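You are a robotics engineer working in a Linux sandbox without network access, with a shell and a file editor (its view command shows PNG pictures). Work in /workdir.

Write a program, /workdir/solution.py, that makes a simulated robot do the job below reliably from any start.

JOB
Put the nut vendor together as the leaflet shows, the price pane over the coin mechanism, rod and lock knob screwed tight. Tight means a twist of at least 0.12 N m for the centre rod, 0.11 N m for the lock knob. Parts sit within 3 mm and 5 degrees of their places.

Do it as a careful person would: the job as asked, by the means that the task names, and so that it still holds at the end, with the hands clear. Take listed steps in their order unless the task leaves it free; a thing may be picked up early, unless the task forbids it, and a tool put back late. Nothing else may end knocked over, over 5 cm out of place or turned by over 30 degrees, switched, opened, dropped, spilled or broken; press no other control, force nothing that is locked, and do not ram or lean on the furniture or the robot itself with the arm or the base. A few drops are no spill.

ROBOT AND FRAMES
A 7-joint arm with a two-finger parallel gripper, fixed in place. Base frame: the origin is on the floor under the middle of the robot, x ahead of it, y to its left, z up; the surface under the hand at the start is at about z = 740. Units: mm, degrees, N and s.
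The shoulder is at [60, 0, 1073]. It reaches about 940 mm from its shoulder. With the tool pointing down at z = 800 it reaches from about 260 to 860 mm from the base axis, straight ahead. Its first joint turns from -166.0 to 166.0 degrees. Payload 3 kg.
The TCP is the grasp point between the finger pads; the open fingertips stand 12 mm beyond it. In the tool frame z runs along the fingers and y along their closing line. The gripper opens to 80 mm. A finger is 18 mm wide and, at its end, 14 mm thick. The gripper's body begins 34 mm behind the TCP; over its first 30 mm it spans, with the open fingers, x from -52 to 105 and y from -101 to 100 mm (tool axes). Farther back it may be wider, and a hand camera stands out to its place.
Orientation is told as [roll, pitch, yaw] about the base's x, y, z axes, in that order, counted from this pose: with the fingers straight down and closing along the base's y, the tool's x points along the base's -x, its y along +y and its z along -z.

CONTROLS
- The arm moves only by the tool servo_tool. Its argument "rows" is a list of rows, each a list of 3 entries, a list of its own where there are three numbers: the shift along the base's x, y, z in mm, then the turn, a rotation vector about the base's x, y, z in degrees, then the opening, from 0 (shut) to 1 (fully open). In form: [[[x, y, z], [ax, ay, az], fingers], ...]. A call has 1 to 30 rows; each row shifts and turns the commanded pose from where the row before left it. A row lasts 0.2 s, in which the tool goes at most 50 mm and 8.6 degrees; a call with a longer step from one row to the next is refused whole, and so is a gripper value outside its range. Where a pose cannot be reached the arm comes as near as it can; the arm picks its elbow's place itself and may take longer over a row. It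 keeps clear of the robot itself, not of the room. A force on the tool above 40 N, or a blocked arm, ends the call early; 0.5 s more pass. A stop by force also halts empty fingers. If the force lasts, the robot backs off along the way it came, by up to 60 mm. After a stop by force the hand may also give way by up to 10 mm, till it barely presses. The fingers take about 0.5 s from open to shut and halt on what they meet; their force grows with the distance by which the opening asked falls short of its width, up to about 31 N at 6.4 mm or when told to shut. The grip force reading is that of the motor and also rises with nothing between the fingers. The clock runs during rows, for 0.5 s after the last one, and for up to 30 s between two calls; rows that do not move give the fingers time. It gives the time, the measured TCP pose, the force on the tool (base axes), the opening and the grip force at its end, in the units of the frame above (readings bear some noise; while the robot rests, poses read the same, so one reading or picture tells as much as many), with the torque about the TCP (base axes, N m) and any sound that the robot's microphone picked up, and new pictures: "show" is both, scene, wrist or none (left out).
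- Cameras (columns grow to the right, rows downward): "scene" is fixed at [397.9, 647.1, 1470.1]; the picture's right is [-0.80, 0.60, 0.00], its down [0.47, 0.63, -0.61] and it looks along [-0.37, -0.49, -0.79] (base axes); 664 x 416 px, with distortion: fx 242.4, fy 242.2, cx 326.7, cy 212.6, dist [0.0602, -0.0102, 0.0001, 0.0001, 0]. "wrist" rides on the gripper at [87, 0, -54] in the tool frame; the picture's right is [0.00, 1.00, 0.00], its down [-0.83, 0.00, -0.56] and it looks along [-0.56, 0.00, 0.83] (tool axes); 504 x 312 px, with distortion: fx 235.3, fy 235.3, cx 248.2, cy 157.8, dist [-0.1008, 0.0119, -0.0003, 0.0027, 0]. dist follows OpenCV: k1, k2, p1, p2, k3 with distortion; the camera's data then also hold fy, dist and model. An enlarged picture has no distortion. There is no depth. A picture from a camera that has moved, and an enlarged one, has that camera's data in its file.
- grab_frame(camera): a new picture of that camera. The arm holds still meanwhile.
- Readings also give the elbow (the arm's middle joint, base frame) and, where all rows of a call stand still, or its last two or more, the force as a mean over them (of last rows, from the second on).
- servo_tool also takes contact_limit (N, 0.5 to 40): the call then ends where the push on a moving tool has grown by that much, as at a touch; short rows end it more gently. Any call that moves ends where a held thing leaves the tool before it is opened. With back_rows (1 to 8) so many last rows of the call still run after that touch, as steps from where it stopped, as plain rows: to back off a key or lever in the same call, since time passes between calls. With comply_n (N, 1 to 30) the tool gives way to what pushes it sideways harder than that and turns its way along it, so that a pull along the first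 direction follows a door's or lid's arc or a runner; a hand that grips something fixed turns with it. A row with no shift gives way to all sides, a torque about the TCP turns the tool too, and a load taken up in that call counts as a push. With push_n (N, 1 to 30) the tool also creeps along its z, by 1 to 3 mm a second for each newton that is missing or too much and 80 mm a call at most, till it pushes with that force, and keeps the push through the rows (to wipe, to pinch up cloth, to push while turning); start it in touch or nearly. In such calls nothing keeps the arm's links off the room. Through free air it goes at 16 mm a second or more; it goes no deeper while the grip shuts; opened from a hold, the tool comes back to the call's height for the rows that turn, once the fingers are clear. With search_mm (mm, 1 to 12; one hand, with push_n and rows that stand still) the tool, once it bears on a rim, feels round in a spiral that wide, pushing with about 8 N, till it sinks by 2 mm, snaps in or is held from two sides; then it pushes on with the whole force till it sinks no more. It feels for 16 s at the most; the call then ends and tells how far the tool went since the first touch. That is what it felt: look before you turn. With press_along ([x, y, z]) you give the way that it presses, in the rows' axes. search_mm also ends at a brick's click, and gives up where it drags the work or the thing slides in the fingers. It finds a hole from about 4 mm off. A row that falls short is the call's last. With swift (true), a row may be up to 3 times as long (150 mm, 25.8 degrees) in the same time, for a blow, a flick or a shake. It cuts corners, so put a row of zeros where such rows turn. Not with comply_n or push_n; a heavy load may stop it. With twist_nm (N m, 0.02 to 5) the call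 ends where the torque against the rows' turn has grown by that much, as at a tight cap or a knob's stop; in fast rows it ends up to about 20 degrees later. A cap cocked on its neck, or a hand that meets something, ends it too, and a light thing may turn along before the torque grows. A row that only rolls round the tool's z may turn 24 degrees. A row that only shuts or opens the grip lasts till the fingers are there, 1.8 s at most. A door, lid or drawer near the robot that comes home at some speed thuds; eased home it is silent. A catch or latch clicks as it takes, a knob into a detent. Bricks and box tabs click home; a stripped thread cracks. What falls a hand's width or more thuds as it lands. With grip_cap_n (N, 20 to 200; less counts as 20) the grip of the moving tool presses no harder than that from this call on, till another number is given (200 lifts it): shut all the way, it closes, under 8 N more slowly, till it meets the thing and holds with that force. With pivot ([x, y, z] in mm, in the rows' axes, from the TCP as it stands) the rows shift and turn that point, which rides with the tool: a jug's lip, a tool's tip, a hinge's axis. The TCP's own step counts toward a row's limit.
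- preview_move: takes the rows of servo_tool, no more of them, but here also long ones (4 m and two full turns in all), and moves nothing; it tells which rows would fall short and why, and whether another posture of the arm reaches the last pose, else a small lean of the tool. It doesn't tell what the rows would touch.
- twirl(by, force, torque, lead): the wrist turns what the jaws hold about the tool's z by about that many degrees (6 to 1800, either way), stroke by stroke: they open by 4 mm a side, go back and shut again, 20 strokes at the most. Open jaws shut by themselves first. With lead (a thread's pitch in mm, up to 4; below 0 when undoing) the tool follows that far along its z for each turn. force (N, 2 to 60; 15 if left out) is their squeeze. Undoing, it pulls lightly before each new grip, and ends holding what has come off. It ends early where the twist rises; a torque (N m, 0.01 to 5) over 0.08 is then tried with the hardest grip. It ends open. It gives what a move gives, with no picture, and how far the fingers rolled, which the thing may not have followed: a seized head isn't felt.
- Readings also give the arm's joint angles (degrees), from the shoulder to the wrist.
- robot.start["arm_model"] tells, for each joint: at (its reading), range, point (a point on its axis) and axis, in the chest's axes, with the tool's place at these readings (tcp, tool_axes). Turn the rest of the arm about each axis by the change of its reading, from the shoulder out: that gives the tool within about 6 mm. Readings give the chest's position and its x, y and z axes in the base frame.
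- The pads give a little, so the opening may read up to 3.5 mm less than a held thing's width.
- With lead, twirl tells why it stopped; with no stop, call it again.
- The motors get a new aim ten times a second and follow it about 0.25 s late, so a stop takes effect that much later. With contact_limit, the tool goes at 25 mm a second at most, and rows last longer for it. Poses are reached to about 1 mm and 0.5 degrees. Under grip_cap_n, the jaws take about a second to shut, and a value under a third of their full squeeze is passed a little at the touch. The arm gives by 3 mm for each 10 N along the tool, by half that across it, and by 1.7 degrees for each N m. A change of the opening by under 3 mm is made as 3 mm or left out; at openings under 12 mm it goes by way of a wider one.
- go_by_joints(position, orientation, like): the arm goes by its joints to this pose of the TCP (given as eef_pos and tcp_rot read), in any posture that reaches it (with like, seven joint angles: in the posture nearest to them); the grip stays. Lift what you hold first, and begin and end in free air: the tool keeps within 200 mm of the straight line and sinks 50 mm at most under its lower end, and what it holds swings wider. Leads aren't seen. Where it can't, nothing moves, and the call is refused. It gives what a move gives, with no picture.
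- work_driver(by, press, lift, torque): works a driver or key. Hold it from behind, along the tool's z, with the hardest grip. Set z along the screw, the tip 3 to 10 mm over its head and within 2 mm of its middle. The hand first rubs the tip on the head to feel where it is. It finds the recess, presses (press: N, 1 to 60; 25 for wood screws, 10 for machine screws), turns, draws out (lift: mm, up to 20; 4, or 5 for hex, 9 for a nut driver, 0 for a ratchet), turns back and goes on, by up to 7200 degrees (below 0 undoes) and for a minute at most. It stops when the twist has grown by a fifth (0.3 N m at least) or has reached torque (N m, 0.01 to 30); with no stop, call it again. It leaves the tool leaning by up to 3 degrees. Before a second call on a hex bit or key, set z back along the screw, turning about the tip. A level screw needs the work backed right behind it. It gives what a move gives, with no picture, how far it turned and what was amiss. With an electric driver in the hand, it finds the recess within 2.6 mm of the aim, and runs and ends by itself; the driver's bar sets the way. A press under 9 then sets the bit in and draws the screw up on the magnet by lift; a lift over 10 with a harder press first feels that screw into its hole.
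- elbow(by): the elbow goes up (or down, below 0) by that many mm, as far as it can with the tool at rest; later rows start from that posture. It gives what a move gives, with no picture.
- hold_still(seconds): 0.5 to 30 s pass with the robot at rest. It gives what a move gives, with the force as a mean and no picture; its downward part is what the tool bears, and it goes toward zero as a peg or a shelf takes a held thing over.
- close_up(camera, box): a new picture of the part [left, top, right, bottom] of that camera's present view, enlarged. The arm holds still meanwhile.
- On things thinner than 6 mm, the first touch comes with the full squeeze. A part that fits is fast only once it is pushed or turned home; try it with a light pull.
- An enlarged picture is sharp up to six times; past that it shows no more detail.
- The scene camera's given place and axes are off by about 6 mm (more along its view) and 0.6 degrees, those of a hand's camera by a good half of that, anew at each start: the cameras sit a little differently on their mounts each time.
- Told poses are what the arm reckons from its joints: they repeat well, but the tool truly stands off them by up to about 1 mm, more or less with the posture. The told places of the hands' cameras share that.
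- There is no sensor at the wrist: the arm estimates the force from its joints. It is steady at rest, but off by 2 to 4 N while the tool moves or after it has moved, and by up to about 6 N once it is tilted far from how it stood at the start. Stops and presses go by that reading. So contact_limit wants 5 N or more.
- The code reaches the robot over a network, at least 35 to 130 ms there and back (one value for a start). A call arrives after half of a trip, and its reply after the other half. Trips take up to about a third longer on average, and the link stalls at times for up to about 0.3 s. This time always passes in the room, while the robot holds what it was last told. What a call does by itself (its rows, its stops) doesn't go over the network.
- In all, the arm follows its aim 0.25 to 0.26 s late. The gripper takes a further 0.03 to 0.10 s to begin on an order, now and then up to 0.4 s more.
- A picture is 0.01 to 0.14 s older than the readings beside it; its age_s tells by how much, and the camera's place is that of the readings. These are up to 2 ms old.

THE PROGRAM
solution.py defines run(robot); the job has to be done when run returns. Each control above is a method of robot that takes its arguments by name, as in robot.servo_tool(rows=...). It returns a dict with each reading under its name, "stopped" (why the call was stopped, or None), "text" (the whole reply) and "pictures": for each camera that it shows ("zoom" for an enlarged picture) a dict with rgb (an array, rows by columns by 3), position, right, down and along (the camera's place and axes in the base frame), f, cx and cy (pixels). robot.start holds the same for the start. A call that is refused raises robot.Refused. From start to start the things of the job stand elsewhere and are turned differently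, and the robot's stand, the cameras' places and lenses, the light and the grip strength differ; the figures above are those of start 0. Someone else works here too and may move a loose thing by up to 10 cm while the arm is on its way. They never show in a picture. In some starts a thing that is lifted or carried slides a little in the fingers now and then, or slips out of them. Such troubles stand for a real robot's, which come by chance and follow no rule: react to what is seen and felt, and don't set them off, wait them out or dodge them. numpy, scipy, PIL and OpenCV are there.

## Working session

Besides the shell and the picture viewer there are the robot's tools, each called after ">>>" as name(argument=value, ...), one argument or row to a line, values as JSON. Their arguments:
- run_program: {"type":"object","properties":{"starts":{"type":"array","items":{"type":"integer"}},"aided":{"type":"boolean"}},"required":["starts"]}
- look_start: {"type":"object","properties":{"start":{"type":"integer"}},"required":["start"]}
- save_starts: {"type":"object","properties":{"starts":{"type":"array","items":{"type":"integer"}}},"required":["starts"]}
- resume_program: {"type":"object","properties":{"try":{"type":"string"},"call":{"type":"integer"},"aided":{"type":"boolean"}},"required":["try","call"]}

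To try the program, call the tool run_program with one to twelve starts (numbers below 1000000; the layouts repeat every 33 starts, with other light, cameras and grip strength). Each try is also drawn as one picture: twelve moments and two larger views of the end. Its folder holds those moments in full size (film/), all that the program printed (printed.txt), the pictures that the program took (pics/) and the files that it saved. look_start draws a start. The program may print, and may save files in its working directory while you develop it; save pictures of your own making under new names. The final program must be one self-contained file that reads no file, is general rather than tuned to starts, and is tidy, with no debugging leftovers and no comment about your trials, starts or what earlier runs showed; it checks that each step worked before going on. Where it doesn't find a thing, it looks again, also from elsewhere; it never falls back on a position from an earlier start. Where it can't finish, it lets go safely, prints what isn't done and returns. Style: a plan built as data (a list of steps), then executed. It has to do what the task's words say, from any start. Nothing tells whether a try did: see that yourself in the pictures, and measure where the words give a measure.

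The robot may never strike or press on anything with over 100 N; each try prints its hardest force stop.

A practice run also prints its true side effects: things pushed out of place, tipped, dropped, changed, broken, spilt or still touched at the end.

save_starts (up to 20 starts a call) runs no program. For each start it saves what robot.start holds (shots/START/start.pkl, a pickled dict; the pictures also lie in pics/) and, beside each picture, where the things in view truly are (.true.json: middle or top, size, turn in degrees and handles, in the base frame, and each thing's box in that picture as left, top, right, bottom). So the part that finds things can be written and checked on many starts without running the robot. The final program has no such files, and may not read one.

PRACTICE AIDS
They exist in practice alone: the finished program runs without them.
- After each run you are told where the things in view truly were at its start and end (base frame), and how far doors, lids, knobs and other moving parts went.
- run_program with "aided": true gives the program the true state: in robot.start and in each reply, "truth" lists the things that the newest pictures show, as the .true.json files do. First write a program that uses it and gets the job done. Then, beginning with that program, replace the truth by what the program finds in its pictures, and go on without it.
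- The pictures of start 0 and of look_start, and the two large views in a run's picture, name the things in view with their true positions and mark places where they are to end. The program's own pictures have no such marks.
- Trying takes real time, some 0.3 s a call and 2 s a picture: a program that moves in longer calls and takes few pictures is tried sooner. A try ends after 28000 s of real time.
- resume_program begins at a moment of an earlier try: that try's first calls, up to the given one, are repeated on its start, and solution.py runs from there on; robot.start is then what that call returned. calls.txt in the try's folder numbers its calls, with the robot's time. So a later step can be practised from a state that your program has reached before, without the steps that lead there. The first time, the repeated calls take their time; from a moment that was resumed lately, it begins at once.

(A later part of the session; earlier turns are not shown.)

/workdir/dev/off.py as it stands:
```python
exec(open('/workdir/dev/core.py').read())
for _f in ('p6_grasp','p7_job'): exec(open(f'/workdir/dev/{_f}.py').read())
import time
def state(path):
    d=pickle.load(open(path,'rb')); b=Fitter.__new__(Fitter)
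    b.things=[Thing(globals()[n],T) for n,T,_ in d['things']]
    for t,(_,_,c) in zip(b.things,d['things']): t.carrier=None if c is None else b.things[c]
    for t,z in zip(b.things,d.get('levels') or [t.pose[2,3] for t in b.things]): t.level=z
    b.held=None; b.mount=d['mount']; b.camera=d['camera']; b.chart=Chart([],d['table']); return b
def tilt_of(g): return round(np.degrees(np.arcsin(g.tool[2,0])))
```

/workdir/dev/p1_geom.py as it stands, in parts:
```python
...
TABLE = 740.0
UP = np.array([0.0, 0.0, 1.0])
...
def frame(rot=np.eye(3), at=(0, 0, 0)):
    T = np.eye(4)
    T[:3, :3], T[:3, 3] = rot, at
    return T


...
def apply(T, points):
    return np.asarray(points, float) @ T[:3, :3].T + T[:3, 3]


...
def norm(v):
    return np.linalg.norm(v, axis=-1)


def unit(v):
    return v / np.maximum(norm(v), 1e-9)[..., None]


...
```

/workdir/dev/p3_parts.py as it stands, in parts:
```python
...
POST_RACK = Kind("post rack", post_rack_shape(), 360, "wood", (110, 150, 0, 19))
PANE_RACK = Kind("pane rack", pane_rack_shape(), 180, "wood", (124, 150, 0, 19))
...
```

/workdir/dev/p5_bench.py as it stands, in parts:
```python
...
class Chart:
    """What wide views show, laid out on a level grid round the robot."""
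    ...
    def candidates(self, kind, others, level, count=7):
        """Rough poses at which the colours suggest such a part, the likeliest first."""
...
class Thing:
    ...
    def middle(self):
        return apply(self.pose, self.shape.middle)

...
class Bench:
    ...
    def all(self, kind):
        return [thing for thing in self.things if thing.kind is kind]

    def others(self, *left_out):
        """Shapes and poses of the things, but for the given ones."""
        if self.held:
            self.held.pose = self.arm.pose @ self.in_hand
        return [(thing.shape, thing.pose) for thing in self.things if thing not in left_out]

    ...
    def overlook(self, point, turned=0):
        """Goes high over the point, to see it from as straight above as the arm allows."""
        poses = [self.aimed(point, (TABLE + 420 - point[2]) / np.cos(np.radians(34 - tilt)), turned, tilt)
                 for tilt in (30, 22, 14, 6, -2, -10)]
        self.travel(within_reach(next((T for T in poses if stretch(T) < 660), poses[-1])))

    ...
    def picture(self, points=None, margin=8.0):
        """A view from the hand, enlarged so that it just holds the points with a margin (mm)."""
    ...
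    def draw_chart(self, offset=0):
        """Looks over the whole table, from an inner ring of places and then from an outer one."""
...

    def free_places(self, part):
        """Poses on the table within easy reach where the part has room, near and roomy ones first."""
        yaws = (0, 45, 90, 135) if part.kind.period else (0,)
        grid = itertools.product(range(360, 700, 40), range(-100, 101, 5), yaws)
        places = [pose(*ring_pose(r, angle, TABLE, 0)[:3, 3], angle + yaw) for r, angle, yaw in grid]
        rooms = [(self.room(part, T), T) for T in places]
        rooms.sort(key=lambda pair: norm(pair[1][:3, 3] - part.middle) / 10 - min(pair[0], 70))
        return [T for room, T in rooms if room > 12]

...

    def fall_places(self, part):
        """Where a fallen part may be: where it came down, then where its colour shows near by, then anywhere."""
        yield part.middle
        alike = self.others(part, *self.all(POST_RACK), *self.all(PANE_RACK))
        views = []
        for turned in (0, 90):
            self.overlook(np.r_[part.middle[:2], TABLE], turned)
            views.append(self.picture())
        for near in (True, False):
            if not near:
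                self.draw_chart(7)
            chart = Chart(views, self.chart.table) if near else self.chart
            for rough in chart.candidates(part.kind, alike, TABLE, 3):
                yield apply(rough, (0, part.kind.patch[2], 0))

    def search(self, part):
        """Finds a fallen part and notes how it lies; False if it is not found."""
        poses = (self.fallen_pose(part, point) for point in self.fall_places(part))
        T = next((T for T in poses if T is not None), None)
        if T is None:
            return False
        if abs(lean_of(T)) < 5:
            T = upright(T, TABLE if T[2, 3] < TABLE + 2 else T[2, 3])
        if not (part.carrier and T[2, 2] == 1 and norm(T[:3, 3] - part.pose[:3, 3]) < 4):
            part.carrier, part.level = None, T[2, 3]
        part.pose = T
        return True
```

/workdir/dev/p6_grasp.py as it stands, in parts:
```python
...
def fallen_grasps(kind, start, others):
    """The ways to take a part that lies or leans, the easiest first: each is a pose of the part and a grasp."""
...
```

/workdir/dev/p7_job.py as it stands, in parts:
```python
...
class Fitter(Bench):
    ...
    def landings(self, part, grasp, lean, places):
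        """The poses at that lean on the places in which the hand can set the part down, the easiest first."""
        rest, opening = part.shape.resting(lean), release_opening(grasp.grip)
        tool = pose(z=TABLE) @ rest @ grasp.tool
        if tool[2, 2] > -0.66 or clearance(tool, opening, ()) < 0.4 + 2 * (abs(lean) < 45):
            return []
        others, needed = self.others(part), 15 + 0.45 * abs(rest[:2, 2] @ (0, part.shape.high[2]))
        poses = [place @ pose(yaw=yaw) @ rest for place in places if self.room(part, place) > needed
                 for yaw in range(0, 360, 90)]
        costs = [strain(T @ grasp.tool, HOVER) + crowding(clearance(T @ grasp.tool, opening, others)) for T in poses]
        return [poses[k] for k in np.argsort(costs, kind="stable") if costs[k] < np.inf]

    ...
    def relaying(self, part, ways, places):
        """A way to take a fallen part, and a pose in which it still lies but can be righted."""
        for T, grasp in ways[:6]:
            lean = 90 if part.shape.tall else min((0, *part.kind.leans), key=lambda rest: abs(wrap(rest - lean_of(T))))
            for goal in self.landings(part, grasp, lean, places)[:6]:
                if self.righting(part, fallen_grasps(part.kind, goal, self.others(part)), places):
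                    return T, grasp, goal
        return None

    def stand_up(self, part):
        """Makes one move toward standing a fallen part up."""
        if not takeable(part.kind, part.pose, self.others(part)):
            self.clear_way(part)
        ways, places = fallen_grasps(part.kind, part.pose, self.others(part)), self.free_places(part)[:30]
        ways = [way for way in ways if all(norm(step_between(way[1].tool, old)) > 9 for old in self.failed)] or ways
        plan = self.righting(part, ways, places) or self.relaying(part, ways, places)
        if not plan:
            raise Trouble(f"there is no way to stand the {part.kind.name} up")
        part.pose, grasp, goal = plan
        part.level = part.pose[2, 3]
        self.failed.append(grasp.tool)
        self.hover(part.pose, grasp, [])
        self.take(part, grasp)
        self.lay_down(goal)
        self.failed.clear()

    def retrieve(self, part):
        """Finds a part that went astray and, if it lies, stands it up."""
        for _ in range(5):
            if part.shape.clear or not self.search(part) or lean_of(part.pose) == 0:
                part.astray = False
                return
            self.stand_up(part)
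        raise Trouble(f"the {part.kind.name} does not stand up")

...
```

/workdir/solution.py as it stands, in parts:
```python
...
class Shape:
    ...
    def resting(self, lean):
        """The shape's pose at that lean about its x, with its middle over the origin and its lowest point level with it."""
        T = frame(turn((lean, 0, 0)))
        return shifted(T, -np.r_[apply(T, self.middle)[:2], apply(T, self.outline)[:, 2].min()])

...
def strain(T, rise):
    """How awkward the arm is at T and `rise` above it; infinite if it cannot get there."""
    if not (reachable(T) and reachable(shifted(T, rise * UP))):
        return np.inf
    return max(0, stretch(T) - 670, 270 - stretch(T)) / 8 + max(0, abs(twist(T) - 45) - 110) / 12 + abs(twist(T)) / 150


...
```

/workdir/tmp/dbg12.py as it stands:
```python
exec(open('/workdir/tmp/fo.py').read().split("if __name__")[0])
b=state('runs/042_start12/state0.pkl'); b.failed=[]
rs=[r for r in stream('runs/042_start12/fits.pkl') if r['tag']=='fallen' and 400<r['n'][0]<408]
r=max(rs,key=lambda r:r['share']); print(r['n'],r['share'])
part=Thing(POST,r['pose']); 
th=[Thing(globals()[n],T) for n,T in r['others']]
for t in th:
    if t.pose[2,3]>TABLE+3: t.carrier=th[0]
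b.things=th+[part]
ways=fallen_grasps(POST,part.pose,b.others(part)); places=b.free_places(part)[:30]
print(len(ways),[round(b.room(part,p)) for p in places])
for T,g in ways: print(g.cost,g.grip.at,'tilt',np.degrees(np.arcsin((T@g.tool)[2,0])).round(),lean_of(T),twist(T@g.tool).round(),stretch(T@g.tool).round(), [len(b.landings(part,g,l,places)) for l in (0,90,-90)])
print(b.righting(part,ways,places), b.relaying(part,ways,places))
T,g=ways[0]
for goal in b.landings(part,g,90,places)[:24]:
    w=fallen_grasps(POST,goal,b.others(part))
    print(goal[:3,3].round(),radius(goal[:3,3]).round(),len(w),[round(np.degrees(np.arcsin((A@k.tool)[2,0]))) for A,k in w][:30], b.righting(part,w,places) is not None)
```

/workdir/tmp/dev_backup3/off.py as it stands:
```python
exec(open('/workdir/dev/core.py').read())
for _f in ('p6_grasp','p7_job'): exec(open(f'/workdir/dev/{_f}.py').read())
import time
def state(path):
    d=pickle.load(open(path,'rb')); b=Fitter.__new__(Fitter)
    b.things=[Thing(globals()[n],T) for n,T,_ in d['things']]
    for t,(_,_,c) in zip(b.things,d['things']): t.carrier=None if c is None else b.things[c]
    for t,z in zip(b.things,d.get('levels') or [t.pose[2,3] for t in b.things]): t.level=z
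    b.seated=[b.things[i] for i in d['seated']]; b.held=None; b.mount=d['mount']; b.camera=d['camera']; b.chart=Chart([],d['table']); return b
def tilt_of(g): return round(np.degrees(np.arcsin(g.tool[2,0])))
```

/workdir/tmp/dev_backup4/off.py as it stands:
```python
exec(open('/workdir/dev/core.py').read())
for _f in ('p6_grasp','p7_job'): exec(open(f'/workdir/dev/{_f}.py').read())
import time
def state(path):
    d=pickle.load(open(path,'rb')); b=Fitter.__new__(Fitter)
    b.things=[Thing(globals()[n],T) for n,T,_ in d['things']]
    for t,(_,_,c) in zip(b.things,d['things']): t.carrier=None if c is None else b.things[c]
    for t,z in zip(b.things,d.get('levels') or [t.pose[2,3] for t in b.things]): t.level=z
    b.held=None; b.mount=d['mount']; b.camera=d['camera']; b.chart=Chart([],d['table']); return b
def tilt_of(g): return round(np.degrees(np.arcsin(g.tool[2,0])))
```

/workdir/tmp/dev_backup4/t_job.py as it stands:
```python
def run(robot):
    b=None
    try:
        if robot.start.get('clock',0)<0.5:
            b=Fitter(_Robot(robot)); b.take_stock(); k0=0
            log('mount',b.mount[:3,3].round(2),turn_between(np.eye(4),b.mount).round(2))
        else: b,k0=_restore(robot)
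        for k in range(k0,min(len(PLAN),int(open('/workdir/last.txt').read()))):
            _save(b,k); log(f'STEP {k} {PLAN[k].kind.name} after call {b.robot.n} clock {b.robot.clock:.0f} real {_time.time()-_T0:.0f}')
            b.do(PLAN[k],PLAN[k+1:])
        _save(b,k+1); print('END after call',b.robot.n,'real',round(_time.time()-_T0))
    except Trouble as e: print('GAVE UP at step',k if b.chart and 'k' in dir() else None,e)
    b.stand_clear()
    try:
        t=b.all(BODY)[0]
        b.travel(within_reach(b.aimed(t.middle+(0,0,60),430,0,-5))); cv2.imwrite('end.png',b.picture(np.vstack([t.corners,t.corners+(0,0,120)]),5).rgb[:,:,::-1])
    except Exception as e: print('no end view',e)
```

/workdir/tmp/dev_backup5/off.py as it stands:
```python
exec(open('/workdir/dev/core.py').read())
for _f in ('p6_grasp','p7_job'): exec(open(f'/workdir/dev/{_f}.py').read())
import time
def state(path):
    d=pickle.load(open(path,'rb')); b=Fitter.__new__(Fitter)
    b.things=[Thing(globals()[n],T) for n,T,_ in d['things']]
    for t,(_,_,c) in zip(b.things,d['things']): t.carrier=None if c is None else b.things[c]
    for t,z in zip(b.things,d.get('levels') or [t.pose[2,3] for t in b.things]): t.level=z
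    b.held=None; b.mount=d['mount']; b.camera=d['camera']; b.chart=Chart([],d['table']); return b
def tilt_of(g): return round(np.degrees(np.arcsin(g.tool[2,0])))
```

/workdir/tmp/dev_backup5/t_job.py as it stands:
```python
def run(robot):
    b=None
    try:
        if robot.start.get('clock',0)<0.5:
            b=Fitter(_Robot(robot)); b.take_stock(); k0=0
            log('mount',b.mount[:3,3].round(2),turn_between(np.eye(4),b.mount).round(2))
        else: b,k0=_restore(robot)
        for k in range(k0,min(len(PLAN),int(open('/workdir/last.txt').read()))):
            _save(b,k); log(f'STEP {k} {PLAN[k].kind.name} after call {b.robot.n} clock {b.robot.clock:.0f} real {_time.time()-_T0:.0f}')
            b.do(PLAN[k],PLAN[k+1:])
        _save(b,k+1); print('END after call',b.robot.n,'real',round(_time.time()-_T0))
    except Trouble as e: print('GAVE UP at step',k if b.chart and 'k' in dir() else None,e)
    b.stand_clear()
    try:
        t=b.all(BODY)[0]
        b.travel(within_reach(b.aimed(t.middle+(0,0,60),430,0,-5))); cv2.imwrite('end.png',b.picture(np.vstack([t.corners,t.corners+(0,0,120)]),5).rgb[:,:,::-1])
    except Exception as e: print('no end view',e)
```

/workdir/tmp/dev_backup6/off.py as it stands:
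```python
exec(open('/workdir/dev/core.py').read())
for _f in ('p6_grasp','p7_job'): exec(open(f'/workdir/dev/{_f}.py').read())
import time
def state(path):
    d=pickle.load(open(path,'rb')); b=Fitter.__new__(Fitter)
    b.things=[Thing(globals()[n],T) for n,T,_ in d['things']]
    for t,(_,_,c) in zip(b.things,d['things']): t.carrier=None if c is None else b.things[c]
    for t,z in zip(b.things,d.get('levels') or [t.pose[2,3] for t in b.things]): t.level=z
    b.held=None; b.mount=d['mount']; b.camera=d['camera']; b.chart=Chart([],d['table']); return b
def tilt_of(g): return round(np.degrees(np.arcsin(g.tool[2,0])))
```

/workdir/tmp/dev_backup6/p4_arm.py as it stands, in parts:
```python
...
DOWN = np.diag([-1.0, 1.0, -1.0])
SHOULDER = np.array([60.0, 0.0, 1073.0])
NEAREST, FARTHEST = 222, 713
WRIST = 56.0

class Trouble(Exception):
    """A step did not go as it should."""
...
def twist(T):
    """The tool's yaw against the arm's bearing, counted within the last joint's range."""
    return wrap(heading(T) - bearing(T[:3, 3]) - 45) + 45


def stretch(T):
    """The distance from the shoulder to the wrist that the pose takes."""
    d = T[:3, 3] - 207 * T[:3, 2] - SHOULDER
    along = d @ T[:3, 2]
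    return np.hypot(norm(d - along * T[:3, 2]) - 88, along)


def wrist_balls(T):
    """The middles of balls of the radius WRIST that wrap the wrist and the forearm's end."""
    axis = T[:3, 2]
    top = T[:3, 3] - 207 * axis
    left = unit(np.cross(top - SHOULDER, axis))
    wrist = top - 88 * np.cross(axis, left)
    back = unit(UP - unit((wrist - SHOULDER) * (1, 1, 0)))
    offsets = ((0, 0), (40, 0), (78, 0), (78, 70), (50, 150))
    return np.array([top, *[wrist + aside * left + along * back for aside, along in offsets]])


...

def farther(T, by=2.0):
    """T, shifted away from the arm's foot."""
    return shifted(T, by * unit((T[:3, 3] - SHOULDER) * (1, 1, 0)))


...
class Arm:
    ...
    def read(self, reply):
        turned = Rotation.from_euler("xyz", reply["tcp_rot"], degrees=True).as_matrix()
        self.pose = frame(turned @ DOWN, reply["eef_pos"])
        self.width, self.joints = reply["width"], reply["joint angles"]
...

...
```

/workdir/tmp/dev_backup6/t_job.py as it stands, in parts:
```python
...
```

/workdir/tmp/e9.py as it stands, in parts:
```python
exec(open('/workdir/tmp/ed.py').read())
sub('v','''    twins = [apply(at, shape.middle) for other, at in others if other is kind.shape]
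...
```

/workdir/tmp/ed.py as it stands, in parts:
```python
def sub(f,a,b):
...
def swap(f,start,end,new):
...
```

```bash
cd /workdir; cp -r dev tmp/dev_backup7; cat > tmp/e1.py <<'E'
exec(open('/workdir/tmp/ed.py').read())
swap('arm','def wrist_balls(T):','def farther(','''def wrist_of(T):
    """Where the forearm ends with the tool at T, and the direction of the hinge there."""
    top = T[:3, 3] - 207 * T[:3, 2]
    left = unit(np.cross(top - SHOULDER, T[:3, 2]))
    return top - 88 * np.cross(T[:3, 2], left), left


def wrist_balls(T):
    """The middles of balls of the radius WRIST that wrap the wrist and the forearm's end."""
    wrist, left = wrist_of(T)
    back = unit(UP - unit((wrist - SHOULDER) * (1, 1, 0)))
    offsets = ((0, 0), (40, 0), (78, 0), (78, 70), (50, 150))
    return np.array([T[:3, 3] - 207 * T[:3, 2], *[wrist + aside * left + along * back for aside, along in offsets]])


def bend(T):
    """The angle by which the tool is bent from the forearm's line toward the arm's foot."""
    d = wrist_of(T)[0] - SHOULDER
    inner = np.arccos(np.clip((FOREARM ** 2 + d @ d - UPPER_ARM ** 2) / (2 * FOREARM * norm(d)), -1, 1))
    tool = np.arctan2(T[:2, 2] @ unit(d[:2]), -T[2, 2])
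    return np.degrees(np.arccos(-d[2] / norm(d)) - inner - tool) - 12


def reachable(T):
    return NEAREST < stretch(T) < FARTHEST and -108 < twist(T) < 198 and bend(T) > -22


''')
sub('arm','WRIST = 56.0','UPPER_ARM, FOREARM, WRIST = 326.6, 392.8, 56.0')
sub('bench','''    def free_places(self, part):
        """Poses on the table within easy reach where the part has room, near and roomy ones first."""''','''    def free_places(self, part, ample=70):
        """Poses on the table within easy reach where the part has room, near ones with ample room first."""''')
sub('bench','min(pair[0], 70))','min(pair[0], ample))')
sub('job','''        ways, places = fallen_grasps(part.kind, part.pose, self.others(part)), self.free_places(part)[:30]
''','''        ways, places = fallen_grasps(part.kind, part.pose, self.others(part)), self.free_places(part, 150)[:30]
''')
sub('job','for yaw in range(0, 360, 90)]','for yaw in range(0, 360, 180 if part.kind.period else 60)]')
sub('job','self.landings(part, grasp, lean, places)[:6]','self.landings(part, grasp, lean, places)[:16]')
swap('bench','    def fall_places(self, part):','    def search(','''    def fall_places(self, part):
        """Where a fallen part may be: below the hand, where its colour shows near by, back on its way, anywhere."""
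        yield part.middle
        views = []
        for turned in (0, 90):
            self.overlook(np.r_[part.middle[:2], TABLE], turned)
            views.append(self.picture())
        yield from self.coloured_places(part, Chart(views, self.chart.table))
        back = (part.first[:3, 3] - part.middle) * (1, 1, 0)
        yield from (part.middle + length * unit(back) for length in range(45, min(int(norm(back)), 180), 45))
        self.draw_chart(7)
        yield from self.coloured_places(part, self.chart)

    def coloured_places(self, part, chart):
        known = self.others(part, *self.all(POST_RACK), *self.all(PANE_RACK))
        return [apply(T, (0, part.kind.patch[2], 0)) for T in chart.candidates(part.kind, known, TABLE, 3)]

''')
sub('job','''        """Finds a part that went astray and, if it lies, stands it up."""
''','''        """Finds a part that went astray and, if it lies, stands it up."""
        if part.shape.clear and not part.carrier:
            raise Trouble(f"a {part.kind.name} has fallen")
''')
E
python3 tmp/e1.py; cat > tmp/b1.py <<'E'
exec(open('/workdir/dev/off.py').read())
import re,glob
rows=[]
for f in glob.glob('runs/039_start*/arm.txt')+glob.glob('runs/042_start*/arm.txt'):
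    for l in open(f):
        m=re.search(r'at(\[.*?\]) rot(\[.*?\]) q(\[.*?\])',l)
        if not m: continue
        at,rot,q=map(eval,m.groups()); T=frame(Rotation.from_euler('xyz',rot,degrees=True).as_matrix()@DOWN,at)
        rows.append((bend(T),q[5],q[4],q[2],'039' in f,stretch(T)))
R=np.array(rows); k=(abs(R[:,2])<12)&(abs(R[:,3])<15)
print(k.sum(),np.percentile(R[k,0]-R[k,1],[1,10,50,90,99]))
print('039 min bend',np.sort(R[R[:,4]==1,0])[:20].round())
print(R[R[:,0]<-12][:,[0,1,2,3,5]].round()[::3])
E
OMP_NUM_THREADS=1 python3 tmp/b1.py; sed -i 's/b.free_places(part)\[:30\]/b.free_places(part,150)[:30]/' tmp/dbg12.py tmp/up.py; head -12 tmp/dbg12.py > tmp/d.py; time OMP_NUM_THREADS=1 python3 tmp/d.py | cut -c1-300 | head -8
```

```text
2906 [-0.69 -0.37  0.06  0.46  0.65]
039 min bend [-46. -46. -42. -42. -42. -38. -37. -35. -35. -33. -30. -27. -26. -25. -25. -25. -25. -25. -25. -24.]
[[ -15.    4. -109.  -35.  217.]
 [ -42.   13. -164.   -8.  263.]
 [ -20.    1. -129.    5.  290.]
 [ -22.  -22.    7.    1.  425.]
 [ -25.  -25.    6.    2.  424.]
 [ -25.  -26.    6.    2.  424.]
 [ -38.   36.  132.  -73.  248.]
 [ -42.   37.  136.  -69.  256.]
 [ -26.   17. -121.   37.  256.]
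 [ -30.   20. -126.   36.  265.]
 [ -72.   43. -164. -111.  238.]
 [ -63.   46. -153. -104.  218.]
 [ -40.   46. -134. -118.  259.]
 [ -31.  -33.   26.   26.  238.]
 [ -23.  -23.    6.  -18.  227.]
 [ -70.   48. -163. -118.  259.]
 [ -21.   29.  114.  124.  272.]
 [ -69.   49. -164. -120.  284.]
 [ -27.    5.  145.  -22.  268.]
 [ -31.    8.  147.  -26.  277.]
 [ -24.  -30.  -45.  -38.  345.]]
[402, 404, 408] 0.8925281473899693
2 [171, 170, 171, 170, 157, 157, 157, 157, 154, 154, 84, 84, 83, 83, 139, 139, 139, 139, 139, 139, 138, 138, 74, 74, 59, 59, 79, 79, 58, 58]
1.6180322424203046 (0, 0, 84) tilt 28.0 90.02595110901659 -56.0 589.0 [0, 36, 0]
7.42215734865127 (0, 0, 84) tilt 28.0 90.02595110901659 -56.0 589.0 [0, 36, 0]
real	0m1.726s
user	0m1.703s
sys	0m0.026s
```

```bash
cd /workdir; cat > tmp/b2.py <<'E'
exec(open('/workdir/dev/off.py').read())
import re,glob
for f in glob.glob('runs/03[789]_start*/arm.txt'):
    last=-99
    for l in open(f):
        m=re.search(r'at(\[.*?\]) rot(\[.*?\]) q(\[.*?\])',l)
        if not m: continue
        at,rot,q=map(eval,m.groups()); T=frame(Rotation.from_euler('xyz',rot,degrees=True).as_matrix()@DOWN,at); n=int(l.split()[0])
        if bend(T)<-22 and (n>last+12 or 'short' in l): print(f[5:16],n,l.split()[2],round(bend(T)),round(stretch(T)),q,at,'SHORT' if 'short' in l else ''); last=n
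E
OMP_NUM_THREADS=1 python3 tmp/b2.py; head -13 tmp/dbg12.py | tail -2;  sed -n 1,13p tmp/dbg12.py > tmp/d.py; time OMP_NUM_THREADS=1 python3 tmp/d.py | cut -c1-200 | sed -n 5,8p
```

```text
039_start33 62 dip_to/travel -33 240 [44, 9, -25, 147, -163, 6, -7] [432.7, 138.4, 837.2] 
039_start48 115 g/insert -24 419 [-10, 34, 2, 136, 6, -24, -6] [632.1, -101.7, 804.0] 
039_start38 57 dip_to/travel -38 248 [57, 60, -73, 156, 132, 36, -71] [348.5, -289.4, 837.6] 
039_start36 60 dip_to/travel -27 282 [0, 13, 23, 144, -130, 11, -45] [443.0, 220.4, 837.1] 
for T,g in ways: print(g.cost,g.grip.at,'tilt',np.degrees(np.arcsin((T@g.tool)[2,0])).round(),lean_of(T),twist(T@g.tool).round(),stretch(T@g.tool).round(), [len(b.landings(part,g,l,places)) for l in (0,90,-90)])
print(b.righting(part,ways,places), b.relaying(part,ways,places))
None (array([[  -0.63,    0.  ,    0.78,   44.97],
       [   0.78,    0.  ,    0.63, -657.23],
       [  -0.  ,    1.  ,   -0.  ,  766.87],
       [   0.  ,    0.  ,    0.  ,    1.  ]]), Grasp(cost=np.float64(1.6180322424203046), grip=Grip(at=(0, 0, 84), yaws=(0, 180), width=13.8, spare=12, skew=0), pick=array([[-0.  , -1.  , -0.  ,  0.  
real	0m2.336s
user	0m2.291s
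sys	0m0.048s
```

```bash
cd /workdir; cat > tmp/e2.py <<'E'
exec(open('/workdir/tmp/ed.py').read())
sub('arm','bend(T) > -22','bend(T) > -48')
sub('grasp','''    return max(0, stretch(T) - 670, 270 - stretch(T)) / 8 + max(0, abs(twist(T) - 45) - 110) / 12 + abs(twist(T)) / 150
''','''    reach = max(0, stretch(T) - 670, 270 - stretch(T)) / 8
    return reach + max(0, -20 - bend(T)) / 4 + max(0, abs(twist(T) - 45) - 110) / 12 + abs(twist(T)) / 150
''')
sub('g','''        """The shape's pose at that lean about its x, with its middle over the origin and its lowest point level with it."""''','''        """The shape's pose when it rests on the origin's level at that lean about its x, its middle over the origin."""''')
E
python3 tmp/e2.py; ./build.sh final; awk 'length>120{print FILENAME": "FNR": "length}' solution.py; python3 -m pyflakes solution.py 2>&1 | head; wc -l solution.py; ./build.sh t_job.py; cat last.txt; cat dev/dry.py; for k in 10 15 18; do OMP_NUM_THREADS=1 timeout 500 python3 dev/dry.py $k | cut -c1-300; done
```

```text
python3.13: No module named pyflakes
2083 solution.py
12
# dry run of the planner: no robot, parts jump to their targets
exec(open('/workdir/dev/synth.py').read().split("if __name__")[0])
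class Dry(Fitter):
    def approach(s,part,target,shunned): return choose_grasp(part.kind,part.pose,target.pose,target.entry,s.others(part),shunned)
    def bring(s,part,target,shunned):
        g=s.approach(part,target,shunned)
        if g:
            if not target.base: s.notes.append(f'aside:{part.kind.name.split()[-1]}@{s.k}/{tilt_of(g)}'+(f'/sk{g.grip.skew}' if g.grip not in GRIPS[part.kind.name] else ''))
            elif abs(tilt_of(g))>34: s.notes.append(f'{part.kind.name.split()[-1]}/{tilt_of(g)}')
            part.pose,part.carrier,part.level=target.pose@pose(yaw=g.turn),target.base,target.level
        return g is not None
    def sits(s,part,target): return True
    def screw(s,part,thread,target): part.pose=shifted(part.pose,-thread.depth*UP)
    def persist(s,action,target): return action()
    def slide_rack(s,handle,barred,steps):
        rack=handle.carrier; goal=s.better_place(handle,barred,steps)
        if goal is not None: d=inv(rack.first)@goal; s.notes.append(f'slide@{s.k}{d[:2,3].round()}{yaw_of(d):.0f}'); s.relocate(rack,goal)
def dry(b,k0=0):
    b.__class__=Dry; b.notes=[]; t0=time.time()
    try:
        for b.k in range(k0,len(PLAN)): b.do(PLAN[b.k],PLAN[b.k+1:])
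    except Trouble as e:
        b.notes.append(f'FAIL@{b.k} r{[round(radius(t.middle)) for t in b.all(PLAN[b.k].kind) if t.root.kind is not BODY]}')
    return ' '.join(b.notes)+f' [{time.time()-t0:.0f}s]'
if __name__=='__main__':
    for a in sys.argv[1:]:
        print(a,dry(synth(int(a[1:])) if a[0]=='s' else state(S[int(a)])),flush=True)
10 slide@0[ 0. 42.]-24 [16s]
15 aside:post@0/8 aside:mechanism@0/-28/sk-45 aside:cover@5/8/sk0 [19s]
18 aside:knob@0/28/sk0 [21s]
```

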